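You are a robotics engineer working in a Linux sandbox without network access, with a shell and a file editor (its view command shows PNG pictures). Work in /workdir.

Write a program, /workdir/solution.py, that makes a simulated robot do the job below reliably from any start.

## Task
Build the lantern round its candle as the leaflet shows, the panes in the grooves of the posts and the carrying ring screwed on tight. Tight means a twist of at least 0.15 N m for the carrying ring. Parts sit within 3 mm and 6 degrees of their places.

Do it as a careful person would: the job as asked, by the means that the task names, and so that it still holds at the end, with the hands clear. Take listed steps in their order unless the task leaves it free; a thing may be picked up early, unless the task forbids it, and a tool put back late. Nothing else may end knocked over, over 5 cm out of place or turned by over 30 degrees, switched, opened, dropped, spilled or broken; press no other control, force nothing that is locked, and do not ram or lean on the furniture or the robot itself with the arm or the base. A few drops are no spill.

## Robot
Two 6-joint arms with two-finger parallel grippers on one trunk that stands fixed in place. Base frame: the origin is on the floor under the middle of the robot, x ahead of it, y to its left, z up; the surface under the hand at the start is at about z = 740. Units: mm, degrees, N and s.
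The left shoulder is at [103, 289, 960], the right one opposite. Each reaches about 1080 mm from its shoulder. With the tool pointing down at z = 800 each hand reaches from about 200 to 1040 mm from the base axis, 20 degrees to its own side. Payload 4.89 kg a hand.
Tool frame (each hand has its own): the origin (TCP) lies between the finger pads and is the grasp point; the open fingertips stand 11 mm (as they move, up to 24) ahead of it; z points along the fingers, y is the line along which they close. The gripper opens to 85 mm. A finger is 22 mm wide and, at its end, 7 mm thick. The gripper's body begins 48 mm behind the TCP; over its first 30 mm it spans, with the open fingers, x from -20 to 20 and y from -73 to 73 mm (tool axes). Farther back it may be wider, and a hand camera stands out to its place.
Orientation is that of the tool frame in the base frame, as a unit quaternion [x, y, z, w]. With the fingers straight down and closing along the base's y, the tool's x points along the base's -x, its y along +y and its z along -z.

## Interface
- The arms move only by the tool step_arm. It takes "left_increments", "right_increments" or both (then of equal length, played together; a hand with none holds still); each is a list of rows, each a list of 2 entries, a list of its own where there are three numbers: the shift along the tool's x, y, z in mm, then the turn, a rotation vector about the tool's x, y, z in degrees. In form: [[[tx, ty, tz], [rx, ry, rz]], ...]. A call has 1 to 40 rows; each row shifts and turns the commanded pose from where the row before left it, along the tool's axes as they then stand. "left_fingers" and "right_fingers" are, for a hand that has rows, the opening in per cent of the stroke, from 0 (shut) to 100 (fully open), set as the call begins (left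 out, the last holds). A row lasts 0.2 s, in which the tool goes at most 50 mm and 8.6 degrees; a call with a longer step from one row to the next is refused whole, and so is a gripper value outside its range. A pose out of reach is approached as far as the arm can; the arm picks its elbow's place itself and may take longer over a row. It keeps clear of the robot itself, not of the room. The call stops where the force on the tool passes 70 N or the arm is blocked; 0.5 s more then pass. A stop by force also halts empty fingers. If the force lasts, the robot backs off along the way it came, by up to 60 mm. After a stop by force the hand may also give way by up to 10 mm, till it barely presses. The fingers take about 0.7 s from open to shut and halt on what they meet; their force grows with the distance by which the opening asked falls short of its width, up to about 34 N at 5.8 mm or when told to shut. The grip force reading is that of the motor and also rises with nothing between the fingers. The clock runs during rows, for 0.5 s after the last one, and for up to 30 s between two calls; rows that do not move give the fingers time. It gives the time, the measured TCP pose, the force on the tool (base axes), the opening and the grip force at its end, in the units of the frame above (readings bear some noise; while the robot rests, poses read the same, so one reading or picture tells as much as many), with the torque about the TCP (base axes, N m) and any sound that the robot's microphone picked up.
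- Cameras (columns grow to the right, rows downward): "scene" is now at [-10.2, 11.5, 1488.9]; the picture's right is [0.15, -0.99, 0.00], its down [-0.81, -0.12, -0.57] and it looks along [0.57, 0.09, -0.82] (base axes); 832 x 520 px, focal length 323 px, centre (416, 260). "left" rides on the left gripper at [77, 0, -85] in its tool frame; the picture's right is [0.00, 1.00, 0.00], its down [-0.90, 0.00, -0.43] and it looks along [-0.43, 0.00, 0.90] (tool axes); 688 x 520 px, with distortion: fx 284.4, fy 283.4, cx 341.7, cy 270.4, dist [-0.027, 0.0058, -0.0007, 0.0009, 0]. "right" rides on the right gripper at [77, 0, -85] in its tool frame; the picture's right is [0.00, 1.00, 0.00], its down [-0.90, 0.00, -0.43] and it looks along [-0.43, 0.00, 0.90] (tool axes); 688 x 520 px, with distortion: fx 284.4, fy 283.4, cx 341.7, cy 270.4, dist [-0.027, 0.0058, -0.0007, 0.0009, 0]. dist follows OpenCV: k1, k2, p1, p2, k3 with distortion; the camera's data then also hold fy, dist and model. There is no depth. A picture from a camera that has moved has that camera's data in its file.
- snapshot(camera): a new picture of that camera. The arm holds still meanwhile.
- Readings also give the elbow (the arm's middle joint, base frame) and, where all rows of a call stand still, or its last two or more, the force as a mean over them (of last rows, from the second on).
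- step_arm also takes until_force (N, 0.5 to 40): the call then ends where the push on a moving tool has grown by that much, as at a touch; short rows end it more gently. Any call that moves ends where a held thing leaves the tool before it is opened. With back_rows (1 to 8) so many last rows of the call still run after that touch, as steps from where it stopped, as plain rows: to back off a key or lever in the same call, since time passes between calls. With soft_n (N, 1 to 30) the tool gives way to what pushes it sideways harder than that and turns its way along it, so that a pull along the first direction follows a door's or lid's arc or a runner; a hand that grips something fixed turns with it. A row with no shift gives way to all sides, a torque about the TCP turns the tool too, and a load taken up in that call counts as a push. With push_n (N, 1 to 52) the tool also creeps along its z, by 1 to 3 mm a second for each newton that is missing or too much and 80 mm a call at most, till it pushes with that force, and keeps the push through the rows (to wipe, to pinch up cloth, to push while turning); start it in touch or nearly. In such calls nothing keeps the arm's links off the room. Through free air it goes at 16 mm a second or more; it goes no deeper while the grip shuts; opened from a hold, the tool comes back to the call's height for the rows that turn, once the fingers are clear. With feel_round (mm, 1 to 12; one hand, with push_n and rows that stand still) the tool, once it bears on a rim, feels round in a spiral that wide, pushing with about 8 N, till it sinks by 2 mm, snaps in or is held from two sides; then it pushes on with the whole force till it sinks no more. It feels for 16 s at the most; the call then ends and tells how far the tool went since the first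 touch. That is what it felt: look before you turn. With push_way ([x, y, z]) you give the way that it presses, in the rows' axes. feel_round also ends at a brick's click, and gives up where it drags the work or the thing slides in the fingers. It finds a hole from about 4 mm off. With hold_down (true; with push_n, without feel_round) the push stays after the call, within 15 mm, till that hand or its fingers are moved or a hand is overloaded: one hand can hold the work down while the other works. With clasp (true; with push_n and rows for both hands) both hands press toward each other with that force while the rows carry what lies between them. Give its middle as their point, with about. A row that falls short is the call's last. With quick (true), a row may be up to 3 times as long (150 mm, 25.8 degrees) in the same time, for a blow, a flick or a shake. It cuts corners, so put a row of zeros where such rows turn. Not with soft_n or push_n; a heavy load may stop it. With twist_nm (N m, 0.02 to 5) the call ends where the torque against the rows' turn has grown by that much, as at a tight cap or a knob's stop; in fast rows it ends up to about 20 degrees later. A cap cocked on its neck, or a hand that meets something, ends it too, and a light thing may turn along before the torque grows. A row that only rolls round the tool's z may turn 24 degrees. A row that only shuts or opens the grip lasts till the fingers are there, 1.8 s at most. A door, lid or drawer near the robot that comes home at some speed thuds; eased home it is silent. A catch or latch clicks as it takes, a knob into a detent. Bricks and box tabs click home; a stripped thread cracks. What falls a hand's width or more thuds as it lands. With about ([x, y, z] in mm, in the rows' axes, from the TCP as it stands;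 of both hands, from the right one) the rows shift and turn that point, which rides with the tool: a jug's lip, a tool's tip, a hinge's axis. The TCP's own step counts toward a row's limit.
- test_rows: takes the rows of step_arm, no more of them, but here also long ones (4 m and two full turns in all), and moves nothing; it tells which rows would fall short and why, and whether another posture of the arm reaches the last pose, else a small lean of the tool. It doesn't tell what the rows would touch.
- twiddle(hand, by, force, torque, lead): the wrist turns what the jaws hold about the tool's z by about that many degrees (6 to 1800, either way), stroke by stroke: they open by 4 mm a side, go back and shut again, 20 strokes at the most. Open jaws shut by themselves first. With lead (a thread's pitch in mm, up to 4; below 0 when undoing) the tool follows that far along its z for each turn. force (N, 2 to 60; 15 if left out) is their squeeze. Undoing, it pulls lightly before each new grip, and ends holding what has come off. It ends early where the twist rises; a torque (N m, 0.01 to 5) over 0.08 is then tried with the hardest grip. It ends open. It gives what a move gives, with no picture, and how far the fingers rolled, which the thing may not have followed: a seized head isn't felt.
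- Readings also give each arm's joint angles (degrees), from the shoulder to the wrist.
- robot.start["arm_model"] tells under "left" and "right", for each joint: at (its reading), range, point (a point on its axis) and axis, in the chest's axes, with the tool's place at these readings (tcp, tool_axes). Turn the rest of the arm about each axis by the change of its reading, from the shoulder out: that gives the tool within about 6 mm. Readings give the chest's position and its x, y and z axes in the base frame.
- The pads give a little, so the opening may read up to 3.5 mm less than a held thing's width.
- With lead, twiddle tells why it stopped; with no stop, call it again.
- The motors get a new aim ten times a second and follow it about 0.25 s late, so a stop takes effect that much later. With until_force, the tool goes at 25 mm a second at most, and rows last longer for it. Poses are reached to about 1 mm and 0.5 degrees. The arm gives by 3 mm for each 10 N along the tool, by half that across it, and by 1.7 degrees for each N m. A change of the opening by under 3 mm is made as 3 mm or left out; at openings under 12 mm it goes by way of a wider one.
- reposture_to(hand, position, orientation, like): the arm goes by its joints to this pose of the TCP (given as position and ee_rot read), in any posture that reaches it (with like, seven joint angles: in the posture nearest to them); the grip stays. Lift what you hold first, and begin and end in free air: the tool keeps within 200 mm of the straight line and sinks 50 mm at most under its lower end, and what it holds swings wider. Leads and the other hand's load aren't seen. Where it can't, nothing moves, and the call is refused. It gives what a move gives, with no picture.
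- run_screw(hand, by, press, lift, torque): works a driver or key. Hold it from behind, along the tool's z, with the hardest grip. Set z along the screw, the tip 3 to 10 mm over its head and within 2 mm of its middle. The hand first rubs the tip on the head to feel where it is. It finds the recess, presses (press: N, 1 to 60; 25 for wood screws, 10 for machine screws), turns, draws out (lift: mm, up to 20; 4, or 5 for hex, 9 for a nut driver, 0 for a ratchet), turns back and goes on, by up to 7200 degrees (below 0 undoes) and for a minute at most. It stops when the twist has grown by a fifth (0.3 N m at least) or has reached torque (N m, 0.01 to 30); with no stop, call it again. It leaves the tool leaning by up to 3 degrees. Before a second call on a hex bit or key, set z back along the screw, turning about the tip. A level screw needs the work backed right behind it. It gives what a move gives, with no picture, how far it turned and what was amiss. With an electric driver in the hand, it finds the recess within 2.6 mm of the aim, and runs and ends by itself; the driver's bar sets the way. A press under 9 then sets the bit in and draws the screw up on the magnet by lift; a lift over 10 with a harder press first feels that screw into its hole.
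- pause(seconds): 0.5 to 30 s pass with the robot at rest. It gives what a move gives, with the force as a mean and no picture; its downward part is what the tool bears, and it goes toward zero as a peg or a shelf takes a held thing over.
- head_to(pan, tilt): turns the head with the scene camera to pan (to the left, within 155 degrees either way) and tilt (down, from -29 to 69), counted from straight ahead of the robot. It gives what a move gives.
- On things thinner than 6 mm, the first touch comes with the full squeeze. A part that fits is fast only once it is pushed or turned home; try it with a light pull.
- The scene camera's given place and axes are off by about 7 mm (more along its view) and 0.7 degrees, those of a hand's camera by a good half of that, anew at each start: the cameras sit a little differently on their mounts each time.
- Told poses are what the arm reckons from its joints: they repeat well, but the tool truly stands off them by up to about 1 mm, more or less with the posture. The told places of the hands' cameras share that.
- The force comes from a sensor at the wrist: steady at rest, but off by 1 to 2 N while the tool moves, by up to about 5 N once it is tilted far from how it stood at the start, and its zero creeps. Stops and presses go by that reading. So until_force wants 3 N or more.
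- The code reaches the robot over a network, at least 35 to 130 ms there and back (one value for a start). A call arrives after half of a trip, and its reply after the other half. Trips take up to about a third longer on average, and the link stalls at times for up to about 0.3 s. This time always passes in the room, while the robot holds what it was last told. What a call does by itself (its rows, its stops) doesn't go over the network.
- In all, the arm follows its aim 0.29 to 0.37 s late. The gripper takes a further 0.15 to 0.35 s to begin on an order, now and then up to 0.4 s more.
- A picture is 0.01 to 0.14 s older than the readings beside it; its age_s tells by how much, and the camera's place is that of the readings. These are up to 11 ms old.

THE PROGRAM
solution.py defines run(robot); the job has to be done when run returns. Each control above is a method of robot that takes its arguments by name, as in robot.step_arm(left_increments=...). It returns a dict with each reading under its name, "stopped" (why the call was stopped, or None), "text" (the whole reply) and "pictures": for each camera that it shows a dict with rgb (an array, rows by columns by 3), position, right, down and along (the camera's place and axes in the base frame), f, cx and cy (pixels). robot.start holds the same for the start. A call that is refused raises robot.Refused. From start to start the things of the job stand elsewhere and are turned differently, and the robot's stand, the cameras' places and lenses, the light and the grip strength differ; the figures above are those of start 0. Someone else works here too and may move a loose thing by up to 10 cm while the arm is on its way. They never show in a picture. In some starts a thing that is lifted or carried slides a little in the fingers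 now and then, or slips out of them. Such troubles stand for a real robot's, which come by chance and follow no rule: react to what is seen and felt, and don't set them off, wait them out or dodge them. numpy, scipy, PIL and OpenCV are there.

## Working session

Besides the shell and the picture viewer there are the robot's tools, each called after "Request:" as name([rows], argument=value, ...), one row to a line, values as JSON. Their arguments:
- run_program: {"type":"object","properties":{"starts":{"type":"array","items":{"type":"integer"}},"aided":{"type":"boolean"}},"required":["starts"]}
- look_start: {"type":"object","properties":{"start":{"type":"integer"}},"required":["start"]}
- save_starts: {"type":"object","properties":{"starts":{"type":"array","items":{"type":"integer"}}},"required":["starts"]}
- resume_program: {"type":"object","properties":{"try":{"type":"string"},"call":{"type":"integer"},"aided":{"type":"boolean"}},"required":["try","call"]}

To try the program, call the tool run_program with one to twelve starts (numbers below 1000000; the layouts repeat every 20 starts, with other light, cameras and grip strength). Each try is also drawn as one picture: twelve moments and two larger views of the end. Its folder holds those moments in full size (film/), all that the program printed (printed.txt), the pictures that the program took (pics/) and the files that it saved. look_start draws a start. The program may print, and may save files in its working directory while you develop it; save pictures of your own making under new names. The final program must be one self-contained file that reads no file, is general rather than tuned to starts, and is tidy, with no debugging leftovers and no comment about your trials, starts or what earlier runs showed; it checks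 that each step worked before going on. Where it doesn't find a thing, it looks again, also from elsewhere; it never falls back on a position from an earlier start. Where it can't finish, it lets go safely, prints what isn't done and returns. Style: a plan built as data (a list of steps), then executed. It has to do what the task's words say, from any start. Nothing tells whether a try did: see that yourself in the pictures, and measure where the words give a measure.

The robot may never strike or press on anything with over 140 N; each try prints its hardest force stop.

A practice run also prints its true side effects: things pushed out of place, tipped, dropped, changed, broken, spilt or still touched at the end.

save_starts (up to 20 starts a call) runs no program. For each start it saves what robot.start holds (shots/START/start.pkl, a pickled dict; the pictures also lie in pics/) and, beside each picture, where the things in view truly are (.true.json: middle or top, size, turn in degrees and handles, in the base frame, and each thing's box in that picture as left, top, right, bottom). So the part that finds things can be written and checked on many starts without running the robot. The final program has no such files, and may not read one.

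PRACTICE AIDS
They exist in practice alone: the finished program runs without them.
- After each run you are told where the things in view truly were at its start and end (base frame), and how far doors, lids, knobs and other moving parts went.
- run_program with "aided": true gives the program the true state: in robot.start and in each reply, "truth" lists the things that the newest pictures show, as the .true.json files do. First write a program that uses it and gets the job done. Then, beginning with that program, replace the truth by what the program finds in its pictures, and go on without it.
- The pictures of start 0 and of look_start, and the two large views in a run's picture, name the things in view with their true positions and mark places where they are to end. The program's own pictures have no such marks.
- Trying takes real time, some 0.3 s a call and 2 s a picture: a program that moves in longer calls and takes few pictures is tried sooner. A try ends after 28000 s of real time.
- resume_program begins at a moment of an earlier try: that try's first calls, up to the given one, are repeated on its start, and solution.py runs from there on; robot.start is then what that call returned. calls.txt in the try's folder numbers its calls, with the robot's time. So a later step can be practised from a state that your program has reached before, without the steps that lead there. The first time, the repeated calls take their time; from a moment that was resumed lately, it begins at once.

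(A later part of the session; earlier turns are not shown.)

```bash
cd /workdir; cat src/a_geometry.py src/b_models.py
```

```text
"""Builds the lantern: candle, posts, panes, roof, vent hood and carrying ring.

Every part is a small solid model. It is found by its colour, measured by fitting the
model's edges to the hand cameras' pictures, and set in place by touch.
Units: mm, degrees, N. Poses are 4 x 4 matrices in the robot's base frame.
"""
import itertools
from contextlib import suppress
from dataclasses import dataclass, field, replace
from functools import cached_property

import cv2
import numpy as np
from scipy.spatial import ConvexHull
from scipy.spatial.transform import Rotation

RANDOM = np.random.default_rng(0)
UP = np.array([0.0, 0.0, 1.0])


class Trouble(Exception):
    """A move or a check failed; the step is looked at afresh and tried again."""
    weight = 1


class Stuck(Trouble):
    """A trouble that trying again will hardly cure."""
    weight = 4


# ---------------------------------------------------------------- poses

def shift(x=0.0, y=0.0, z=0.0):
    pose = np.eye(4)
    pose[:3, 3] = x, y, z
    return pose


def turn(x=0.0, y=0.0, z=0.0):
    """The pose of a rotation vector."""
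    pose = np.eye(4)
    pose[:3, :3] = cv2.Rodrigues(np.radians([x, y, z]))[0]
    return pose


def nudge(six):
    """The pose of a shift and a rotation vector, or a stack of them."""
    flat = np.reshape(six, (-1, 6))
    poses = np.tile(np.eye(4), (len(flat), 1, 1))
    poses[:, :3, 3] = flat[:, :3]
    poses[:, :3, :3] = Rotation.from_rotvec(flat[:, 3:], degrees=True).as_matrix()
    return poses.reshape(*np.shape(six)[:-1], 4, 4)


def rotation_vector(pose):
    return Rotation.from_matrix(pose[..., :3, :3]).as_rotvec(degrees=True)


def inverse(pose):
    return np.linalg.inv(pose)


def moved(pose, points):
    """Points carried by a pose, or by each of a stack of poses."""
    return points @ np.swapaxes(pose[..., :3, :3], -1, -2) + pose[..., None, :3, 3]


def length(vector):
    return np.linalg.norm(vector, axis=-1)


def unit(vector):
    return vector / np.maximum(length(vector)[..., None], 1e-9)


def angle(a, b):
    return np.degrees(np.arccos(np.clip((unit(a) * unit(b)).sum(-1), -1, 1)))


def heading(vector):
    return np.degrees(np.arctan2(vector[1], vector[0]))


def wrapped(degrees):
    return (degrees + 180) % 360 - 180


def spun(step):
    return np.array([turn(z=spin) for spin in range(0, 360, step)])


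def least_turned(poses, like):
    return poses[length(rotation_vector(inverse(poses) @ like)).argmin()]


UPRIGHT, DOWN = np.eye(4), turn(y=180)


# ---------------------------------------------------------------- boxes, for keeping clear

def box(x, y, z):
    """A box from its three ranges: a pose whose axes are scaled to its half sizes."""
    ranges = np.array([x, y, z], float)
    return shift(*ranges.mean(1)) @ np.diag([*np.ptp(ranges, axis=1) / 2, 1])


def centred(x, y, z):
    """A box of width x and y round the z axis, over the range z."""
    return box((-x / 2, x / 2), (-y / 2, y / 2), z)


def octagon(width, z):
    """Four boxes that wrap a round piece."""
    return [turn(z=spin) @ centred(width, 0.41 * width, z) for spin in (0, 45, 90, 135)]


def corners(cuboid):
    return moved(cuboid, np.array(list(itertools.product((-1.0, 1.0), repeat=3))))


def grown(boxes, margin):
    boxes = np.array(boxes, float)
    boxes[..., :3, :3] *= 1 + margin / np.linalg.norm(boxes[..., :3, :3], axis=-2, keepdims=True)
    return boxes


def beam(start, end, side, across, thick=None):
    """A box from start to end that is thick along side; each may be a stack."""
    start, end, side = np.broadcast_arrays(start, end, side)
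    pose = np.zeros((*start.shape[:-1], 4, 4))
    axes = (side * (thick or across) / 2, np.cross(unit(end - start), side) * across / 2,
            (end - start) / 2, (start + end) / 2)
    pose[..., :3, :], pose[..., 3, 3] = np.stack(axes, -1), 1
    return pose


def separations(movers, fixed, far=40.0):
    """The gap, up to far, between each moving box and each fixed one; below 0 where they meet."""
    a, b = np.reshape(movers, (-1, 4, 4)), np.reshape(fixed, (-1, 4, 4))
    spans = np.abs(a[:, None, :3, :3]).sum(-1) + np.abs(b[None, :, :3, :3]).sum(-1)
    apart = a[:, None, :3, 3] - b[None, :, :3, 3]
    i, j = np.nonzero((np.abs(apart) - spans).max(-1) < far)
    edges = np.concatenate([a[i, :3, :3], b[j, :3, :3]], 2)
    faces = unit(edges.transpose(0, 2, 1))
    crossed = np.cross(faces[:, :3, None], faces[:, None, 3:]).reshape(-1, 9, 3)
    crossed = np.where(length(crossed)[..., None] > 1e-3, unit(crossed), faces[:, :1])
    axes = np.concatenate([faces, crossed], 1)
    gaps = np.full((len(a), len(b)), float(far))
    gaps[i, j] = (np.abs(axes @ apart[i, j, :, None])[..., 0] - np.abs(axes @ edges).sum(-1)).max(1)
    return np.minimum(gaps, far).reshape(*np.shape(movers)[:-2], len(b))


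def clearance(movers, fixed, far=40.0):
    """For each set of boxes in movers its least gap to the fixed ones."""
    return separations(movers, fixed, far).min((-2, -1))


def behind(boxes, eye, points):
    """Which points lie behind or inside one of the boxes, seen from eye."""
    hidden = np.zeros(len(points), bool)
    for back in inverse(np.reshape(boxes, (-1, 4, 4))):
        start = moved(back, eye[None])
        step = moved(back, points) - start + 1e-9
        one, other = (-1 - start) / step, (1 - start) / step
        enters, leaves = np.minimum(one, other).max(1), np.maximum(one, other).min(1)
        hidden |= np.maximum(enters, 0) < np.minimum(leaves, 1)
    return hidden


# ---------------------------------------------------------------- shapes, for seeing

GREEN, IRON, BRASS, WOOD, WAX, PAPER, HOLE, GLASS = range(8)


class Solid:
    """A convex piece of one colour."""

    def __init__(self, colour, points):
        self.colour, self.points = colour, np.asarray(points, float)
        self.hull = ConvexHull(self.points)
        self.planes = np.unique(self.hull.equations.round(5), axis=0)

    def holds(self, points):
        return (points @ self.planes[:, :3].T + self.planes[:, 3] < 0).all(-1)

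    def hides(self, eye, points):
        """Which points lie behind or inside this piece, seen from eye."""
        near = self.planes[:, :3] @ eye + self.planes[:, 3] + 0.2
        far = points @ self.planes[:, :3].T + self.planes[:, 3] + 0.2
        cut = near / np.where(near == far, 1e-9, near - far)
        enters = np.where(near > 0, np.where(far > 0, 2, cut), 0).max(1)
        leaves = np.where((near <= 0) & (far > 0), cut, 1).min(1)
        return enters < leaves

    def edges(self):
        """The two ends and the two face normals of each edge."""
        normals = self.hull.equations[:, :3]
        for i, neighbours in enumerate(self.hull.neighbors):
            for k, j in enumerate(neighbours):
                if j > i and normals[i] @ normals[j] < 0.9999:
                    yield *self.points[np.delete(self.hull.simplices[i], k)], normals[i], normals[j]

    def skin(self, per_mm2):
        """Points strewn over the surface, and their normals."""
        triangles = self.points[self.hull.simplices]
        areas = length(np.cross(triangles[:, 1] - triangles[:, 0], triangles[:, 2] - triangles[:, 0]))
        which = RANDOM.choice(len(areas), int(self.hull.area * per_mm2) + 1, p=areas / areas.sum())
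        mix = RANDOM.dirichlet([1, 1, 1], len(which))
        return (mix[:, None] @ triangles[which])[:, 0], self.hull.equations[which, :3]


def circle(radius, z, sides=36):
    a = np.radians(np.arange(sides) * 360 / sides)
    return np.c_[radius * np.cos(a), radius * np.sin(a), np.full(sides, z)]


def rectangle(x, y, z):
    return np.array([[x, y, 2 * z], [-x, y, 2 * z], [-x, -y, 2 * z], [x, -y, 2 * z]]) / 2


def block(colour, cuboid):
    return Solid(colour, corners(cuboid))


def lathed(colour, *profile):
    """A round piece from (radius, height) pairs."""
    return Solid(colour, np.vstack([circle(radius, z) for radius, z in profile]))


def hoop(colour, radius, section, pose=np.eye(4), pieces=24):
    """A ring round the pose's z axis; section lists (outward, upward) points of its wall."""
    wall = np.array([(radius + out, 0, up) for out, up in section], float)
    cuts = [moved(pose @ turn(z=k * 360 / pieces), wall) for k in range(pieces + 1)]
    return [Solid(colour, np.vstack(pair)) for pair in itertools.pairwise(cuts)]


class Shape:
    """Solids, boxes that wrap them, the turns that leave it alike, and the outlines of holes in its top."""

    def __init__(self, solids, boxes, alike=(UPRIGHT,), holes=(), pitch=2.0):
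        self.solids, self.boxes, self.alike = solids, np.array(boxes), np.array(alike)
        self.points = np.vstack([solid.points for solid in solids])
        self.middle = (self.points.min(0) + self.points.max(0)) / 2
        self.radius = length(self.points - self.middle).max()
        solids = [solid for solid in solids if solid.colour != GLASS]
        lines = [(*edge, solid.colour) for solid in solids for edge in solid.edges()]
        lines += [(a, b, UP, UP, HOLE) for hole in holes for a, b in zip(hole, np.roll(hole, 1, 0))]
        samples = []
        for a, b, one, other, colour in lines:
            count = max(1, round(length(b - a) / pitch))
            samples += [(a + (b - a) * (k + 0.5) / count, unit(b - a), one, other, [colour] * 3)
                        for k in range(count)]
        at, along, one, other, colour = np.array(samples).transpose(1, 0, 2)
        flush = self.holds(at + 0.3 * unit(one - other)) \
            | self.holds(at - 0.3 * unit(one - other))
        real = (colour[:, 0] == HOLE) | self.holds(at + 0.3 * (one + other)) | ~flush
        self.edge = at[real], along[real], one[real], other[real], colour[real, 0].astype(int)
        density = 900 / sum(solid.hull.area for solid in solids)
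        skins = [(*solid.skin(density), solid.colour) for solid in solids]
        at, normal = (np.vstack([skin[k] for skin in skins]) for k in (0, 1))
        colour = np.concatenate([[skin[2]] * len(skin[0]) for skin in skins])
        bare = RANDOM.permutation(np.flatnonzero(~self.holds(at + 0.3 * normal)))
        self.skin = at[bare], normal[bare], colour[bare]

    def holds(self, points):
        return np.any([solid.holds(points) for solid in self.solids if solid.colour != GLASS], 0)


# ---------------------------------------------------------------- the lantern kit

CORNERS = list(itertools.product((-50, 50), repeat=2))
POST_ENDS = (UPRIGHT, shift(z=164) @ DOWN)
PANE_ENDS = (UPRIGHT, shift(z=139) @ DOWN)

BASE = Shape(
    [block(IRON, centred(132, 132, (2.5, 26))),
     *hoop(BRASS, 26.1, itertools.product((0, 4.3), (26, 33.4)))],
    [centred(132, 132, (0, 26)), *octagon(60, (26, 34))], spun(90),
    [rectangle(9, 9, 26) + (x, y, 0) for x, y in CORNERS])

CANDLE = Shape(
    [lathed(WAX, (25, 1), (25, 67.5), (23.6, 70.2)), lathed(BRASS, (1, 70.2), (3.8, 76), (1, 88))],
    [*octagon(50, (0, 70)), centred(6, 6, (70, 89))], spun(30))

POST = Shape(
    [block(IRON, centred(16, 16, (12, 152))), block(IRON, centred(8, 8, (0, 164)))],
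    [centred(16, 16, (12, 152)), centred(8, 8, (0, 164))], [end @ spin for end in POST_ENDS for spin in spun(90)])

PANE = Shape(
    [block(BRASS, shift(x) @ centred(7.5, 4, (0, 139))) for x in (-41.25, 41.25)]
    + [block(BRASS, centred(75, 4, z)) for z in ((0, 4.3), (134.7, 139))]
    + [block(BRASS, centred(2.8, 3.5, (4.3, 134.7))), block(BRASS, centred(75, 3.5, (68.1, 70.9))),
       block(GLASS, centred(76, 1, (4, 135)))],
    [centred(90, 4, (0, 139))], [end @ spin for end in PANE_ENDS for spin in spun(180)])

ROOF = Shape(
    [block(IRON, centred(132, 132, (0, 15))),
     Solid(IRON, np.vstack([rectangle(118.6, 118.6, 15), rectangle(118.6, 118.6, 17), rectangle(37, 37, 38)])),
     lathed(IRON, (17, 38), (17, 58)), lathed(BRASS, (3, 58), (3, 76))],
    [centred(132, 132, (0, 16)), centred(110, 110, (16, 23)), centred(84, 84, (23, 31)),
     centred(54, 54, (31, 38)), centred(34, 34, (38, 58)), centred(6, 6, (58, 77))], spun(90))

HOOD = Shape(
    [lathed(BRASS, (26, 0), (26, 8), (3.7, 11))],
    octagon(52, (0, 10)), spun(30), [circle(3.7, 11, 12)])

EYE = shift(z=29) @ turn(x=90)
RING = Shape(
    [lathed(BRASS, (11.7, 0), (11.7, 9.3)), *hoop(BRASS, 15.8, circle(3.5, 0, 12)[:, :2], EYE)],
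    [centred(22, 22, (0, 10)), centred(37, 7, (10, 47))], spun(180), pitch=3.0)

POST_HOLDER = Shape([block(WOOD, centred(190, 60, (0, 28)))], [centred(190, 60, (0, 28))], spun(180))
PANE_HOLDER = Shape([block(WOOD, centred(120, 180, (0, 24)))], [centred(120, 180, (0, 24))], spun(180))

SLOTS = {POST: [shift(x, 0, 16) for x in (-72, -24, 24, 72)], PANE: [shift(0, y, 8) for y in (-66, -22, 22, 66)]}

SHEET = shift(-96) @ turn(y=27)
LEAFLET = Shape(
    [block(PAPER, SHEET @ centred(3, 420, (0, 297)))],
    [SHEET @ centred(10, 424, (0, 300)), box((0, 100), (-212, 212), (0, 200))], pitch=6.0)


@dataclass(eq=False)
class Grip:
    """The tool's pose in a part's frame, the part's width there, and how awkward that is."""
    pose: np.ndarray
    width: float
    cost: float


def grips(width, spins, height, leans=(0,), backs=(0,), aside=0, ends=(UPRIGHT,), cost=0):
    """Grips on a spot at that height: the tool leans from the part's axis, stands back from the spot and aside."""
    return [Grip(end @ shift(z=height) @ turn(z=spin) @ DOWN @ turn(y=sign * lean) @ shift(-sign * aside, 0, -back),
                 width, cost + 2 * lean + 12 * back)
            for end, spin, lean, back in itertools.product(ends, spins, leans, backs)
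            for sign in ((1, -1) if lean else (1,))]


def resting(shape, *turns):
    """The shape's poses on a level top when it is turned in these ways."""
    return [shift(z=-moved(pose, shape.points)[:, 2].min()) @ pose for pose in turns]


@dataclass
class Kind:
    """How one sort of part lies, is held and goes home."""
    rests: list     # its poses on a level top, the handiest first
    grips: list
    gape: float     # how much wider than the part the fingers open
    reach: float    # the straight way onto the grip
    depth: float    # the straight way into its place
    mouth: float    # how much of that way it may catch on a rim
    push: float
    play: tuple     # how far it may sit off in the fingers: along and round the tool's x, y and z


ALL_ROUND, FOUR_WAYS, TWO_WAYS = range(0, 360, 15), range(0, 360, 90), (0, 180)
PANE_EDGES = ([end @ shift(x) for end in PANE_ENDS for x in (0, -22, 22)]
              + [shift(z=z) @ turn(y=side) @ shift(z=-94) for side in (-90, 90) for z in (25, 69.5, 114)])
KINDS = {
    CANDLE: Kind([UPRIGHT, *resting(CANDLE, turn(y=-90))],
                 grips(50, ALL_ROUND, 56) + grips(50, ALL_ROUND, 48, (20, 45, 65, 90), (4, 12)),
                 gape=20, reach=65, depth=7.5, mouth=5, push=5, play=(1.5, 0.8, 4, 0.5, 2, 0.1)),
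    POST: Kind(resting(POST, turn(y=-90)),
               grips(16, FOUR_WAYS, 129, ends=POST_ENDS)
               + grips(16, FOUR_WAYS, 135, (20, 45, 65), (0, 8, 14, 18, 20, 22), 5, POST_ENDS)
               + [grip for height in (82, 101, 120, 140)
                  for grip in grips(16, FOUR_WAYS, height, (90,), (0, 8, 14, 17, 19), 0, POST_ENDS)],
               gape=14, reach=75, depth=12, mouth=6, push=5, play=(1.5, 0.8, 4, 0.2, 1.5, 0.03)),
    PANE: Kind(resting(PANE, turn(x=90)),
               grips(4, TWO_WAYS, 130, ends=PANE_ENDS)
               + grips(4, TWO_WAYS, 130, (0, 25, 50), (0, 9, 17), ends=PANE_EDGES, cost=80),
               gape=13, reach=50, depth=152, mouth=19, push=6, play=(2, 0.8, 3, 0.3, 1.5, 0.2)),
    ROOF: Kind([UPRIGHT], grips(34, ALL_ROUND, 64) + grips(34, ALL_ROUND, 51, (15, 30), (13, 17), -4),
               gape=18, reach=55, depth=12, mouth=6, push=8, play=(1.5, 0.8, 3, 0.5, 2, 3)),
    HOOD: Kind([UPRIGHT], grips(52, ALL_ROUND, 5, backs=(17,)) + grips(52, ALL_ROUND, 5, (15, 30), (17.5, 19), -6),
               gape=18, reach=40, depth=18, mouth=10, push=5, play=(1.5, 0.8, 2, 1, 2, 0.1)),
    RING: Kind(resting(RING, UPRIGHT, turn(y=-102.6) @ turn(z=90)),
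               grips(7, TWO_WAYS, 39)
               + [grip for leans, aside in (((57, 67, 78), 6.3), ((90, 103), 0), ((120, 138), -6.3))
                  for grip in grips(38, (90, 270), 29, leans, (17.5, 18.5, 19.5), aside)],
               gape=16, reach=50, depth=4, mouth=3, push=3, play=(1.5, 0.8, 2, 0.3, 3, 0.2)),
}
```

```bash
cd /workdir; cat src/c_vision.py
```

```text
# ---------------------------------------------------------------- seeing

# Each material's tints as logs of red/green, green/blue and brightness over the table's,
# followed by their spreads.
TINTS = [(GREEN, 0.00, 0.00, -0.05, 0.025, 0.035, 0.28),
         (IRON, 0.095, -0.135, -0.70, 0.03, 0.035, 0.28),
         (IRON, 0.05, -0.05, -1.40, 0.07, 0.09, 0.38),
         (BRASS, 0.27, 0.44, -0.20, 0.06, 0.09, 0.45),
         (BRASS, 0.16, 0.23, -0.30, 0.045, 0.07, 0.35),
         (BRASS, 0.40, 0.70, -0.70, 0.09, 0.17, 0.40),
         (BRASS, 0.14, 0.25, 0.60, 0.07, 0.12, 0.15),
         (WOOD, 0.29, 0.19, -0.15, 0.035, 0.05, 0.30),
         (WOOD, 0.21, 0.09, -0.25, 0.03, 0.035, 0.20),
         (WAX, 0.13, 0.005, 0.25, 0.025, 0.035, 0.32),
         (WAX, 0.14, 0.08, -0.45, 0.025, 0.04, 0.30),
         (PAPER, 0.11, -0.085, 0.30, 0.025, 0.025, 0.25)]

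# How far a thing may be from its last known pose: along and round x, y and z.
STANDING = (4, 4, 0.03, 0.02, 0.02, 4)
SLOTTED = {POST: (0.8, 0.8, 0.03, 1, 1, 2), PANE: (1, 0.7, 0.03, 2.1, 0.1, 0.5)}
PROPPED = (10, 10, 1, 0.5, 0.5, 4)
SEATED = (0.5, 0.5, 0.5, 0.15, 0.15, 0.5)
TUMBLED = (3, 3, 3, 3, 3, 3)


@dataclass(eq=False)
class Thing:
    name: str
    shape: Shape
    pose: np.ndarray = field(default_factory=shift)
    found: bool = False
    support: 'Thing' = None
    slack: tuple = STANDING

    @property
    def pivot(self):
        """The point that it tilts round: its foot where it stands in something, else its middle."""
        return self.pose @ shift(*self.foot) if self.support else shift(*self.middle)

    @property
    def foot(self):
        """The lower end of its axis, in its own frame."""
        return self.shape.middle * (1, 1, 1 - np.sign(self.pose[2, 2]))

    @property
    def middle(self):
        return moved(self.pose, self.shape.middle[None])[0]

    @property
    def boxes(self):
        return self.pose @ self.shape.boxes

    def hides(self, eye, points):
        """Which points this thing covers, seen from eye."""
        back = inverse(self.pose)
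        eye, points = moved(back, eye[None])[0], moved(back, points)
        near = np.flatnonzero(behind(grown(self.shape.boxes, 3), eye, points))
        hidden = np.zeros(len(points), bool)
        for solid in self.shape.solids:
            if len(near):
                hidden[near] = solid.hides(eye, points[near])
                near = near[~hidden[near]]
        return hidden


def together(holder, contents):
    """The shape of a holder with the things in it."""
    things = [(inverse(holder.pose) @ thing.pose, thing.shape) for thing in (holder, *contents)]
    return Shape([Solid(solid.colour, moved(pose, solid.points)) for pose, shape in things for solid in shape.solids],
                 np.vstack([pose @ shape.boxes for pose, shape in things]), holder.shape.alike, pitch=5.0)


class Camera:
    """How a camera's true place differs from the told one, and how it shows the table."""

    def __init__(self):
        self.pose = np.eye(4)       # on its mount
        self.offset = np.eye(4)     # of the whole arm that bears it
        self.table_colour = np.array([120.0, 130.0, 115.0])


class Picture:
    def __init__(self, data, camera, covers, bare_table):
        left, _, right = np.linalg.svd(np.array([data['right'], data['down'], data['along']]).T)
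        self.told = shift(*data['position'])
        self.told[:3, :3] = left @ right
        self.camera, self.covers, self.trim = camera, covers, np.eye(4)
        self.focal = np.array([data['f'], data.get('fy', data['f'])])
        self.centre = np.array([data['cx'], data['cy']])
        self.lens = np.array(data.get('dist', np.zeros(5)), float)
        self.rgb = cv2.GaussianBlur(np.asarray(data['rgb'], np.float32), (0, 0), 0.6)
        spots = bare_table(self.eye)
        spots = spots[self.shows(spots)]
        if len(spots) > 40:
            colours = sample(self.rgb, self.project(spots)[None])[0] + 8
            redness = colours[:, 0] / colours[:, 1]
            camera.table_colour = np.median(colours[redness <= np.percentile(redness, 70)], 0)
        self.table_colour = camera.table_colour

    @property
    def pose(self):
        return self.camera.offset @ self.told @ self.camera.pose @ self.trim

    @property
    def eye(self):
        return self.pose[:3, 3]

    @cached_property
    def contrast(self):
        """Brightness and two colour differences, weighted so that a change of material stands out."""
        return self.rgb @ np.float32([[0.5, 2.2, 0], [0.5, -2.2, 1.8], [0.5, 0, -1.8]]) * np.float32(
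            130 / self.table_colour[1])

    @cached_property
    def materials(self):
        """For each material, how likely each pixel shows it."""
        red, green, blue = cv2.split(np.log((self.rgb + 8) / self.table_colour.astype(np.float32)))
        tint = red - green, green - blue, (red + green + blue) / 3
        maps = np.zeros((HOLE + 1, *red.shape), np.float32)
        for material, *row in TINTS:
            distance = sum(((value - mean) / spread) ** 2 for value, mean, spread in zip(tint, row, row[3:]))
            maps[material] = np.maximum(maps[material], (1 + distance / 8) ** -6)
        return maps / (maps.sum(0) + 1e-4)

    def project(self, points):
        pose = self.pose
        seen = (points - pose[:3, 3]) @ pose[:3, :3]
        flat = np.clip(seen[..., :2] / np.maximum(seen[..., 2:], 1e-3), -2, 2)
        x, y = flat[..., 0], flat[..., 1]
        k1, k2, p1, p2, k3 = self.lens
        r = x * x + y * y
        radial = 1 + r * (k1 + r * (k2 + r * k3))
        bent = np.stack([x * radial + 2 * p1 * x * y + p2 * (r + 2 * x * x),
                         y * radial + 2 * p2 * x * y + p1 * (r + 2 * y * y)], -1)
        return bent * self.focal + self.centre

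    def rays(self, pixels):
        flat = (np.reshape(pixels, (-1, 1, 2)) - self.centre) / self.focal
        flat = cv2.undistortPoints(flat, np.eye(3), self.lens)[:, 0]
        return np.c_[flat, np.ones(len(flat))] @ self.pose[:3, :3].T

    def on_level(self, pixels, z):
        """Where the rays through these pixels meet the level z."""
        rays = self.rays(pixels)
        return self.eye + rays * ((z - self.eye[2]) / np.minimum(rays[:, 2], -1e-3))[:, None]

    def shows(self, points):
        """Which points are inside the picture and not behind the robot."""
        pixels = self.project(points)
        inside = ((pixels > 6) & (pixels < np.array(self.rgb.shape[1::-1]) - 7)).all(1)
        inside[inside] = ~behind(self.covers, self.eye, points[inside])
        return inside

    def weights(self, table):
        """How much each pixel counts: nothing behind the robot, little off the table."""
        rows, columns = self.rgb.shape[:2]
        grid = np.stack(np.meshgrid(np.arange(1.5, columns, 4), np.arange(1.5, rows, 4)), -1)
        far = self.eye + 3000 * self.rays(grid)
        weight = ~behind(self.covers, self.eye, far) * np.where(behind(table, self.eye, far), 1, 0.4)
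        return cv2.resize(weight.reshape(grid.shape[:2]).astype(np.float32), (columns, rows))

    def evidence(self, material, kinds, known):
        """For each pixel, from -1 to 1, how it speaks for this material of a further thing."""
        covered, alike = np.zeros((2, *self.rgb.shape[:2]), np.uint8)
        for thing in known:
            for solid in thing.shape.solids:
                points = moved(thing.pose, solid.points)
                if ((points - self.eye) @ self.pose[:3, 2]).min() > 5:
                    outline = cv2.convexHull(self.project(points).round().astype(np.int32))
                    cv2.fillConvexPoly(alike if solid.colour in (material, PAPER) else covered, outline, 1)
        likely = self.materials[material]
        alike = cv2.dilate(alike, np.ones((5, 5), np.uint8))
        against = np.where(covered > 0, 0.3, 1.0).astype(np.float32)
        return likely * (1 - alike) - (1 - 0.2 * likely - 0.8 * self.materials[kinds].sum(0)) * against


def sample(image, pixels):
    """The image's values at pixels, an array of rows by columns by 2; nought outside."""
    return cv2.remap(image, pixels.astype(np.float32), None, cv2.INTER_LINEAR)


def in_sight(picture, points, things):
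    seen = picture.shows(points)
    for thing in things:
        seen[seen] = ~thing.hides(picture.eye, points[seen])
    return seen


def visible_edges(picture, thing, others):
    """Points on the thing's edges that the picture should show, with their directions."""
    at, along, one, other, material = thing.shape.edge
    view = moved(inverse(thing.pose), picture.eye[None]) - at
    facing = [(normal * view).sum(1) > 0 for normal in (one, other)]
    outline = facing[0] != facing[1]
    crease = facing[0] & facing[1] & (((one * other).sum(1) < 0.7) | (material == HOLE))
    which = np.flatnonzero(outline | crease)
    which = which[in_sight(picture, moved(thing.pose, at[which]), {thing, *others})]
    turned = thing.pose[:3, :3].T
    return (moved(thing.pose, at[which]), along[which] @ turned, (one + other)[which] @ turned,
            outline[which], material[which])


def find_edges(picture, edges, reach):
    """For each edge point: pixels per mm across the edge, pixels to the edge seen, its clarity."""
    points, along, outward, outline, material = edges
    pixels = picture.project(points)
    slopes = (picture.project(points[:, None] + 0.1 * np.eye(3)) - pixels[:, None]) / 0.1
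    tangent = unit((along[:, :, None] * slopes).sum(1))
    normal = tangent[:, ::-1] * (1, -1)
    normal *= np.where(((outward[:, :, None] * slopes).sum(1) * normal).sum(1) < 0, -1, 1)[:, None]
    steps = np.arange(-np.ceil(2 * reach) - 2, np.ceil(2 * reach) + 2.1, 0.5)
    lines = pixels[:, None] + steps[:, None] * normal[:, None]
    profile = sum(sample(picture.contrast, lines + k * tangent[:, None]) for k in (-1, 0, 1)) / 3
    rise = length(profile[:, 3:] - profile[:, :-3])
    before, here, after = rise[:, :-2], rise[:, 1:-1], rise[:, 2:]
    peak = (here >= before) & (here > after)
    offsets = steps[1:-4] + 0.75 + 0.25 * peak * (before - after) / np.minimum(before - 2 * here + after, -1e-6)
    clarity = peak * here ** 2 / (here ** 2 + 12.0 ** 2)
    for kind in np.unique(material[outline]):
        some = outline & (material == kind)
        likely = sample(picture.materials[kind], lines[some])
        clarity[some] *= 0.35 + 0.65 * np.clip(1.5 * (likely[:, :-5] - likely[:, 5:]), 0, 1)
    best = (clarity * here ** 0.5 * np.exp(-0.5 * (offsets / reach) ** 2)).argmax(1)
    rows = np.arange(len(points))
    return (slopes * normal[:, None]).sum(2), offsets[rows, best], clarity[rows, best]


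class Freedom:
    """How far a thing (round a pivot), a camera or one picture may be off: three mm, three degrees."""

    def __init__(self, item, spread, pivot=None, guess=np.zeros(6)):
        self.item, self.pivot, self.guess = item, pivot, guess
        self.spread = np.repeat(spread, 6 // len(spread)).astype(float)
        self.first = item.trim if isinstance(item, Picture) else item.pose
        self.apply(guess)

    def apply(self, six):
        if isinstance(self.item, Thing):
            self.item.pose = self.pivot @ nudge(six) @ inverse(self.pivot) @ self.first
        elif isinstance(self.item, Picture):
            self.item.trim = self.first @ nudge(six)
        else:
            self.item.pose = self.first @ nudge(six)

    def slopes(self, picture, thing, points, across):
        """Pixels that each edge point moves across its edge for each of the six."""
        if self.item is thing:
            frame, sign = self.pivot, 1
        elif self.item in (picture, picture.camera):
            frame, sign = picture.pose, -1
        else:
            return np.zeros((len(points), 6))
        lever = np.radians(np.cross(points - frame[:3, 3], across))
        return sign * np.hstack([across @ frame[:3, :3], lever @ frame[:3, :3]])


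def fit(pictures, things, freedoms, others=(), reach=3.0):
    """Moves what is free until the things' edges lie on those in the pictures.

    Blur makes an outline look a little wider or narrower, so each has an unknown for that.
    """
    pairs = list(itertools.product(pictures, things))
    spread = np.concatenate([*[freedom.spread for freedom in freedoms], np.full(len(pairs), 0.4)])
    found = np.concatenate([*[freedom.guess for freedom in freedoms], np.zeros(len(pairs))])
    for stage in (reach, reach, 0.7 * reach, 0.5 * reach, 1.2, 1.0):
        rows = []
        for (picture, thing), own in zip(pairs, np.eye(len(pairs))):
            edges = visible_edges(picture, thing, others)
            if len(edges[0]) > 5:
                across, offsets, clarity = find_edges(picture, edges, stage)
                slopes = np.hstack([freedom.slopes(picture, thing, edges[0], across) for freedom in freedoms])
                trust = clarity * min(1, 100 / len(offsets)) / (0.7 + (0.45 * length(across)) ** 2)
                rows.append(np.c_[slopes, np.outer(edges[3], own), offsets, trust])
        if not rows:
            return
        rows = np.vstack(rows)
        slopes, offsets, trust = rows[:, :-2], rows[:, -2], rows[:, -1]
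        step = np.zeros(len(spread))
        for _ in range(4):
            weight = trust / (1 + ((offsets - slopes @ step) / (0.7 * stage)) ** 2) ** 2 / (0.3 + 0.2 * stage) ** 2
            step = np.linalg.solve(slopes.T * weight @ slopes + np.diag(spread ** -2),
                                   slopes.T * weight @ offsets - found / spread ** 2)
        found[:-len(pairs)] += step[:-len(pairs)]
        for freedom, six in zip(freedoms, found[:-len(pairs)].reshape(-1, 6)):
            freedom.apply(six)


@dataclass
class Marks:
    """From 0 to 1: how a thing's colours show, how much of its outline does, and how clearly."""
    colours: float = 0.0
    outline: float = 0.0
    clarity: float = 0.0

    @property
    def worst(self):
        return min(self.colours, self.outline)

    @property
    def merit(self):
        return self.colours * self.clarity


def agreement(pictures, thing, others):
    """How well the pictures show a thing where it is thought to be."""
    at, normal, material = thing.shape.skin
    at, normal = moved(thing.pose, at), normal @ thing.pose[:3, :3].T
    colours, outlines = [], []
    for picture in pictures:
        seen = (normal * unit(picture.eye - at)).sum(1) > 0.3
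        seen[seen] = in_sight(picture, at[seen], {thing, *others})
        columns, rows = picture.project(at[seen]).round().astype(int).T
        colours += list(picture.materials[material[seen], rows, columns])
        edges = visible_edges(picture, thing, others)
        if edges[3].any():
            _, offsets, clarity = find_edges(picture, edges, 1.5)
            outlines += list((clarity * (np.abs(offsets) < 1.3))[edges[3]])
    if len(colours) < 12 or len(outlines) < 12:
        return Marks()
    return Marks(np.mean(colours), np.minimum(1, np.divide(outlines, 0.3)).mean(), np.mean(outlines))


def measure(pictures, thing, others, slack=None, pivot=None, reach=4.0):
    """The thing's best fit near its known pose, from several guesses, and how well that agrees."""
    slack = np.array(thing.slack if slack is None else slack, float)
    pivot = thing.pivot if pivot is None else pivot
    points = moved(inverse(pivot) @ thing.pose, thing.shape.points)
    telling = length(moved(nudge(np.diag(slack)), points) - points).max(1) > 2.5
    guesses = [np.zeros(6)] + [size * six for size in (1.2, -1.2, 2.4, -2.4) for six in np.diag(slack)[telling]]
    best, best_marks = thing.pose, Marks()
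    for guess in guesses:
        trial = replace(thing)
        fit(pictures, [trial], [Freedom(trial, slack, pivot, guess)], others, reach)
        marks = agreement(pictures, trial, others)
        if marks.merit > 1.05 * best_marks.merit:
            best, best_marks = trial.pose, marks
        if best_marks.worst > 0.78:
            break
    return best, best_marks


def search(pictures, shape, rests, known, table, tumbled=False):
    """Likely poses of a thing, the best first: on the table in one of rests, or tumbled any way."""
    at, normal, material = (values[:160] for values in shape.skin)
    kinds = np.unique(material)
    weight = np.bincount(material)[material] ** -0.5
    sharp = [{kind: picture.evidence(kind, kinds, known) * counts for kind in kinds}
             for picture in pictures for counts in [picture.weights(table)]]
    blurred = [{kind: cv2.GaussianBlur(np.maximum(image, -0.3), (0, 0), 3) for kind, image in maps.items()}
               for maps in sharp]
    boxes = [thing.boxes for thing in known if len(thing.shape.solids) < 5 or thing.shape is BASE]

    def score(poses, evidence):
        points, total = moved(poses, at), 0.0
        for picture, maps in zip(pictures, evidence):
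            view = unit(picture.eye - points.mean(1))
            facing = np.maximum((view[:, None] @ poses[:, :3, :3])[:, 0] @ normal.T, 0.05) * weight
            pixels = picture.project(points)
            votes = sum(sample(maps[kind], pixels) * (material == kind) for kind in kinds)
            total += 4 * (votes * facing).sum(1) / weight.sum() / len(pictures)
        sunk = (points[..., 2] < table[2, 3] + table[2, 2] - 2).mean(1)
        for back in inverse(grown(np.vstack(boxes), -1.5)) if boxes and tumbled else ():
            sunk += (np.abs(moved(back, points)).max(-1) < 1).mean(1)
        off_table = np.abs(moved(inverse(table), poses[:, :3, 3]))[:, :2].max(1) > 1
        return total - 3 * sunk - off_table - (poses[:, 2, 2] < -0.6) * (shape is CANDLE)

    count = 12000 if tumbled else 3000
    poses = nudge(RANDOM.uniform(-180, 180, (count, 1)) * np.eye(6)[5]) @ np.array(rests)[np.arange(count) % len(rests)]
    if tumbled:
        lowest = moved(poses, shape.points)[..., 2].min(1) + RANDOM.exponential(20, count)
        poses = nudge(RANDOM.normal(0, 1, (count, 6)) * (0, 0, 0, 25, 25, 0)) @ poses
        poses[:, 2, 3] += lowest - moved(poses, shape.points)[..., 2].min(1)
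    poses[:, 2, 3] += table[2, 3] + table[2, 2]
    main = np.bincount(material).argmax()
    anchors = moved(poses, at[material == main])[np.arange(count), RANDOM.integers((material == main).sum(), size=count)]
    for k, (picture, maps) in enumerate(zip(pictures, sharp)):
        pixels = np.argwhere(maps[main] > 0.5)[:, ::-1]
        some = np.arange(count) % (len(pictures) * 7) // 7 == k
        if len(pixels):
            spots = picture.on_level(RANDOM.choice(pixels, some.sum()), anchors[some, 2])
            poses[some, :2, 3] += (spots - anchors[some])[:, :2]
    chains = distinct(shape, poses[np.argsort(-np.concatenate([score(some, blurred) for some in np.array_split(poses, 6)]))],
                      24 if tumbled else 10)
    free = np.array([1, 1, tumbled, tumbled, tumbled, 1]) * np.repeat([1, 60 / shape.radius], 3)
    for size in np.geomspace(10, 0.5, 24 if tumbled else 12):
        steps = RANDOM.normal(0, size, (len(chains), 32, 6)) * free * (RANDOM.random((len(chains), 32, 6)) < 0.6)
        steps[:, 0] = 0
        pivots = nudge(np.pad(moved(chains, shape.middle[None]), ((0, 0), (0, 0), (0, 3))))
        tried = pivots @ nudge(steps) @ inverse(pivots) @ chains[:, None]
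        scores = score(tried.reshape(-1, 4, 4), blurred if size > 3 else sharp).reshape(len(chains), -1)
        chains = tried[np.arange(len(chains)), scores.argmax(1)]
    best = scores.max(1)
    order = np.argsort(-best)
    return distinct(shape, chains[order[best[order] > max(0.08, 0.5 * best.max())]], 5, 6.0)


def distinct(shape, poses, count, apart=14.0):
    """The first so many poses that fill different room."""
    probes = moved(poses[:600], shape.skin[0][:100])
    kept = []
    for k, points in enumerate(probes):
        if all(length(points[:20, None] - probes[j]).min(1).max() > apart + shape.radius / 8 for j in kept):
            kept.append(k)
        if len(kept) == count:
            break
    return poses[kept]
```

```bash
cd /workdir; cat src/d_motion.py
```

```text
# ---------------------------------------------------------------- the arms

STROKE = 85.0
CAMERA = shift(77, 0, -85) @ turn(y=-25.5) @ turn(z=90)
UPPER_ARM, FOREARM, WRIST_OFFSET, WRIST_LINK, HAND_LENGTH = 425.0, 392.2, 134.0, 99.7, 242.0
LITTER = 190.0    # the most that a lost part may stand over the table
SAG = 22.0        # how far a carried part may slide down in the fingers
PARKING = [(400, 520, 1120), (330, 700, 1120), (130, 720, 1150)]
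STILL = [[0.0, 0.0, 0.0], [0.0, 0.0, 0.0]]


def fingertip(opening):
    """How far the fingertips stand ahead of the TCP."""
    return np.sqrt(57.0 ** 2 - (opening / 2 - 5.5) ** 2) - 33.0


def hand_boxes(opening):
    """The gripper in the tool frame; the last box is its camera."""
    inner, tip = opening / 2, fingertip(opening)
    knuckle = np.array([0, inner + 19, tip - 47])
    pivot = np.array([0, 50 + opening / 12, -66 - opening / 4])
    finger = np.array([box((-11, 11), (inner, inner + 7.5), (tip - 38, tip)),
                       box((-14, 14), (inner + 2, inner + 15), (tip - 52, tip - 29)),
                       beam(knuckle, pivot, np.array([1.0, 0, 0]), 25, 39)])
    return np.array([*finger, *turn(z=180) @ finger, centred(40, 84, (-80, -54)), centred(76, 84, (-145, -72)),
                     box((-58, -30), (-19, 19), (-128, -81)), box((30, 102), (-23, 23), (-130, -70))])


def swept(start, end, fractions, extra_turns=0):
    """Poses between two tool poses; the roll round the tool may take the long way."""
    relative = inverse(start) @ end
    lean = unit(np.cross(UP, relative[:3, 2])) * angle(UP, relative[:3, 2])
    roll = heading((turn(*-lean) @ relative)[:3, 0]) + 360 * extra_turns
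    poses = np.array([start @ turn(*lean * f) @ turn(z=roll * f) for f in fractions])
    poses[:, :3, 3] = start[:3, 3] + np.outer(fractions, end[:3, 3] - start[:3, 3])
    return poses


def eased(rows):
    """Fractions of a move that takes at least so many rows, gentle at both ends."""
    count = int(np.ceil(rows)) + 2
    paces = np.minimum(3, np.minimum(np.arange(1, count + 1), np.arange(count, 0, -1)))
    return np.cumsum(paces) / paces.sum()


class Arm:
    def __init__(self, bench, name):
        self.bench, self.name, self.camera = bench, name, Camera()
        self.side = 1 if name == 'left' else -1
        model = bench.robot.start['arm_model'][name]
        self.shoulder = np.add(model['point'][0], bench.readings['chest position'])
        self.parking = np.array([shift(x, y * self.side, z) @ DOWN for x, y, z in PARKING])
        self.aim = self.pose
        self.load = self.hold = self.held_width = None

    def reading(self, key):
        return np.array(self.bench.readings[f'{self.name}_{key}'], float)

    @property
    def pose(self):
        pose = shift(*self.reading('position'))
        pose[:3, :3] = Rotation.from_quat(self.reading('ee_rot')).as_matrix()
        return self.camera.offset @ pose

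    @property
    def opening(self):
        return float(np.clip(self.reading('opening'), 0, STROKE))

    @property
    def other(self):
        return next(arm for arm in self.bench.arms if arm is not self)

    def posture(self, poses):
        """For tool poses: whether each is within easy reach, the last joint, the links' boxes."""
        x, z = poses[..., :3, 0], poses[..., :3, 2]
        wrist = poses[..., :3, 3] - HAND_LENGTH * z
        out = wrist - self.shoulder
        radius = np.maximum(length(out[..., :2]), WRIST_OFFSET)
        swing = np.arctan2(out[..., 1], out[..., 0]) + self.side * np.arcsin(WRIST_OFFSET / radius)
        ahead = np.stack([np.cos(swing), np.sin(swing), 0 * swing], -1)
        normal = np.cross(UP, ahead)
        inward = -self.side * normal
        link = unit(np.cross(z, normal))
        bend = wrist - WRIST_LINK * link
        far, high = ((bend - self.shoulder) * ahead).sum(-1), bend[..., 2] - self.shoulder[2]
        fold = np.arccos(np.clip((far ** 2 + high ** 2 - UPPER_ARM ** 2 - FOREARM ** 2)
                                 / (2 * UPPER_ARM * FOREARM), -1, 1))
        lift = np.arctan2(far, high) - np.arctan2(FOREARM * np.sin(fold), UPPER_ARM + FOREARM * np.cos(fold))
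        droop = np.degrees(lift + fold - np.arctan2(-link[..., 2], (link * ahead).sum(-1)))
        roll = np.degrees(np.arctan2((np.cross(x, link) * z).sum(-1), -(x * link).sum(-1)))
        easy = ((radius > 230) & (self.side * np.degrees(swing) > -55) & (np.degrees(lift) < 70)
                & (np.abs(np.degrees(fold) - 90) < 64) & (np.abs(droop - 105) < 115)
                & (np.abs((z * normal).sum(-1)) < 0.9) & (np.abs(roll) < 170))
        elbow = self.shoulder + UPPER_ARM * (np.sin(lift)[..., None] * ahead + np.cos(lift)[..., None] * UP)
        links = [beam(self.shoulder + 138 * inward, elbow + 138 * inward, normal, 120),
                 beam(elbow - 70 * inward, elbow + 210 * inward, ahead, 125),
                 beam(elbow + 7 * inward, bend - 127 * inward, normal, 100),
                 beam(bend - 185 * inward, bend, link, 90),
                 beam(bend - 60 * link, wrist, normal, 86),
                 beam(wrist - 60 * z, wrist + 100 * z, link, 80)]
        return easy, roll, grown(np.stack(links, -3), 8)

    def body(self, poses, opening=None, load=None):
        """Boxes round the arm and hand at these tool poses, and round a load, also as it would hang lower."""
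        boxes = [self.posture(poses)[2], poses[..., None, :, :] @ hand_boxes(self.opening if opening is None else opening)]
        if load is not None:
            boxes += [shift(z=-sag) @ poses[..., None, :, :] @ load for sag in (0, SAG)]
        return np.concatenate(boxes, -3)

    def room(self, poses, opening=None, load=None, ignore=(), keep_off=()):
        """The clearance of the arm at each pose; -99 out of reach."""
        easy = self.posture(poses)[0]
        gaps = np.full(len(poses), -99.0)
        if easy.any():
            movers = self.body(poses[easy], opening, load)
            fixed = np.vstack([self.bench.obstacles(self, ignore), np.reshape(keep_off, (-1, 4, 4))])
            gaps[easy] = np.concatenate([clearance(movers[k:k + 200], fixed) for k in range(0, len(movers), 200)])
        return gaps

    def carried(self):
        """The boxes of the held part in the tool frame."""
        return self.hold @ self.load.shape.boxes if self.load else None

    # ---- moving

    def play(self, path, opening=None, rest=0, **guard):
        """Plays tool poses as rows; tells why they were stopped, if they were."""
        steps = inverse(np.array([self.aim, *path[:-1]])) @ path
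        rows = [[step[:3, 3].tolist(), rotation_vector(step).tolist()] for step in steps] + [STILL] * rest
        if opening is not None:
            guard[f'{self.name}_fingers'] = float(np.clip(100 * opening / STROKE, 0, 100))
        for first in range(0, len(rows), 40):
            reply = self.bench.call('step_arm', **{f'{self.name}_increments': rows[first:first + 40]}, **guard)
            if reply['stopped'] or 'out of reach' in reply['text']:
                return reply['stopped'] or 'its aim is out of reach'
        return None

    def follow(self, path, opening=None, rest=0, **guard):
        """Moves along tool poses; tells whether the guard ended the move."""
        begin, stopped = self.aim, self.play(path, opening, rest, **guard)
        felt = bool(stopped and guard and 'out of reach' not in stopped)
        self.aim = self.nearest(begin, path[-1]) if felt else self.pose if stopped else path[-1]
        if not stopped and not guard and length(self.reading('wrist_force')) > 25:
            self.retrace(begin, path)
            stopped = 'it pressed on something'
        if not stopped and self.astray() > 1:
            self.play(self.aim[None], rest=3)
        astray = self.astray()
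        if astray > 1:
            self.aim = self.pose
        self.check_load(stopped)
        if stopped and not felt or not stopped and astray > 3:
            raise Trouble(f'the {self.name} arm was stopped: {stopped or "it fell short"}')
        return felt

    def astray(self):
        """How far the tool is off its aim; up to 1 is usual."""
        error = inverse(self.aim) @ self.pose
        return max(length(error[:3, 3]) / 3.5, length(rotation_vector(error)) / 2)

    def retrace(self, begin, path):
        """Backs along the path to well before where the tool is held up."""
        back = np.array([*path[::-1], begin])
        reached = length(back[:, :3, 3] - self.pose[:3, 3]).argmin()
        far = reached + np.argmax(np.append(length(back[reached:-1, :3, 3] - self.pose[:3, 3]) > 25, True))
        self.aim = self.pose if self.play(back[:far + 1]) else back[far]

    def nearest(self, begin, end):
        """Where the aim stays on a straight move that was ended early."""
        way = end[:3, 3] - begin[:3, 3]
        if length(rotation_vector(inverse(begin) @ end)) > 2:
            return self.pose
        done = (self.pose[:3, 3] - begin[:3, 3]) @ way / max(way @ way, 1e-9)
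        return swept(begin, end, [done])[0]

    def check_load(self, stopped):
        if self.load is None:
            return
        self.load.pose = self.pose @ self.hold
        if 'left the tool' in (stopped or '') or self.opening < self.held_width - 3:
            lost, self.load, self.aim = self.load, None, self.pose
            lost.found = False
            raise Trouble(f'the {lost.name} slipped out of the fingers')

    def leg(self, start, end, pace):
        """A straight move at pace mm a row, rolling the way that the last joint allows."""
        for extra_turns in (0, 1, -1):
            coarse = swept(start, end, np.linspace(0, 1, 9), extra_turns)
            if np.abs(np.diff(self.posture(coarse)[1])).max() < 120:
                break
        turned = length(rotation_vector(inverse(coarse[:-1]) @ coarse[1:])).sum()
        rows = max(length(end[:3, 3] - start[:3, 3]) / pace, turned / 8.0)
        return swept(start, end, eased(rows), extra_turns)

    def line(self, goal, pace=15.0, opening=None, rest=0):
        self.follow(self.leg(self.aim, goal, pace), opening, rest)

    def feel(self, goal, force, pace=3.0):
        """Moves straight toward goal till the push grows by force; tells whether it did."""
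        rows = int(length(goal[:3, 3] - self.aim[:3, 3]) / pace) + 1
        return self.follow(swept(self.aim, goal, np.arange(1, rows + 1) / rows), until_force=force)

    def grip(self, opening):
        self.follow(self.aim[None], opening)

    def route(self, goal, opening=None):
        """The shortest clear way to goal among straight ones with a few corners.

        Near the ends each piece of the arm may be as close to each obstacle as it is there.
        """
        load, opening, fixed = self.carried(), max(self.opening, opening or 0), self.bench.obstacles(self)
        ends = self.body(np.array([self.aim, goal]), opening, load)
        snug = np.minimum(separations(ends, fixed), 8) - 1
        strained = not self.posture(self.aim)[0]

        def clear(poses):
            boxes = self.body(poses, opening, load)
            away = np.maximum(length(boxes[:, None, :, :3, 3] - ends[:, :, :3, 3]) - 60, 0)
            return ((self.posture(poses)[0] | strained & (away[:, 0].max(1) == 0)).all()
                    and (separations(boxes, fixed) >= np.minimum(16, (snug + away[..., None] / 6).min(1))).all())

        for stops in detours(self.aim, goal) if snug[1].min() > -5 and self.posture(goal)[0] else ():
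            path = np.vstack([self.leg(a, b, 25.0 if self.load else 40.0)
                              for a, b in itertools.pairwise([self.aim, *stops, goal])])
            if clear(path[2::5]) and clear(path) and clear(
                    np.array([swept(a, b, [0.5])[0] for a, b in itertools.pairwise(path)])):
                return path
        raise Trouble(f'the {self.name} arm finds no clear way')

    def travel(self, goal, opening=None, **guard):
        """Goes to goal round all that is known; the other arm makes way if need be."""
        try:
            path = self.route(goal, opening)
        except Trouble:
            self.other.park(self.body(swept(self.aim, goal, np.linspace(0, 1, 6))))
            path = self.route(goal, opening)
        if self.follow(path, opening, rest=1, **guard):
            self.line(self.aim @ shift(z=-20))
            raise Trouble(f'the {self.name} hand met something')
        self.aim = swept(self.aim, self.pose, [0.25])[0]
        if length(self.aim[:3, 3] - goal[:3, 3]) > 1.5:
            self.line(goal, rest=1)

    def settle(self, goal, spot):
        """Goes to goal and trims the aim till the spot of the tool frame stands where it should."""
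        self.line(goal, 8.0)
        for _ in range(3):
            error = (moved(goal, spot[None]) - moved(self.pose, spot[None]))[0]
            if np.abs(error[:2]).max() < 0.55:
                break
            self.follow((shift(*error) @ self.aim)[None])

    def rise(self):
        """Lifts the hand, feeling its way, till it is above all that may lie on the table."""
        boxes = [*self.aim @ hand_boxes(self.opening), *(self.load.boxes if self.load else ())]
        lift = self.bench.level + LITTER + 15 - min(corners(cuboid)[:, 2].min() for cuboid in boxes)
        if lift > 5:
            ways = np.vstack([UP, circle(0.25, 1, 8), circle(0.6, 1, 8)])
            paths = np.array([[shift(*lift * share * way) @ self.aim for share in (0.15, 0.3, 0.5, 0.75, 1)]
                              for way in ways])
            gaps = self.room(paths.reshape(-1, 4, 4), load=self.carried()).reshape(len(ways), -1).min(1)
            with suppress(Trouble):
                self.feel(paths[np.minimum(gaps, 3).argmax(), -1], 12, 5.0)

    def park(self, keep_off=(), second=False):
        """Goes to the first of its waiting places that is clear; the other arm goes first if it is in the way."""
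        room = self.room(self.parking, STROKE, self.carried(), keep_off=keep_off)
        there = length((self.parking - self.aim)[:, :3, 3]) < 5
        best, opening = (np.minimum(room, 30) + 5 * there).argmax(), None if self.load else STROKE
        if there[best]:
            return
        try:
            path = self.route(self.parking[best], opening)
        except Trouble:
            if second:
                raise
            self.other.park(second=True)
            path = self.route(self.parking[best], opening)
        self.follow(path, opening)


def detours(start, goal):
    """Lists of corner poses between start and goal, the short and low ones first."""
    def at_height(pose, z):
        return [shift(z=z - pose[2, 3]) @ pose] if z > pose[2, 3] + 5 else []

    def cost(stops):
        points = np.array([pose[:3, 3] for pose in (start, *stops, goal)])
        return length(np.diff(points, axis=0)).sum() + 25 * len(stops)

    def beside(pose):
        return shift(*RANDOM.normal(0, 25, 2), RANDOM.uniform(0, 40)) @ pose if RANDOM.random() < 0.4 else pose

    heights = sorted({start[2, 3] + rise for rise in (0, 25, 60, 110, 170, 250, 340)}
                     | {goal[2, 3] + rise for rise in (0, 25, 60, 110)})
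    ways = [[]] + [at_height(start, z) + at_height(goal, z) for z in heights]
    for z in RANDOM.choice(heights, 300):
        corner = (start, goal)[RANDOM.integers(2)].copy()
        mix = RANDOM.uniform(-0.1, 1.1)
        corner[:2, 3] = mix * start[:2, 3] + (1 - mix) * goal[:2, 3] + RANDOM.normal(0, 80, 2)
        corner[2, 3] = z
        first, last = beside(start), beside(goal)
        stops = [first, *at_height(first, z), *[corner] * (RANDOM.random() < 0.7), *at_height(last, z), last]
        ways.append([stop for stop in stops if stop is not start and stop is not goal])
    return sorted(ways, key=cost)
```

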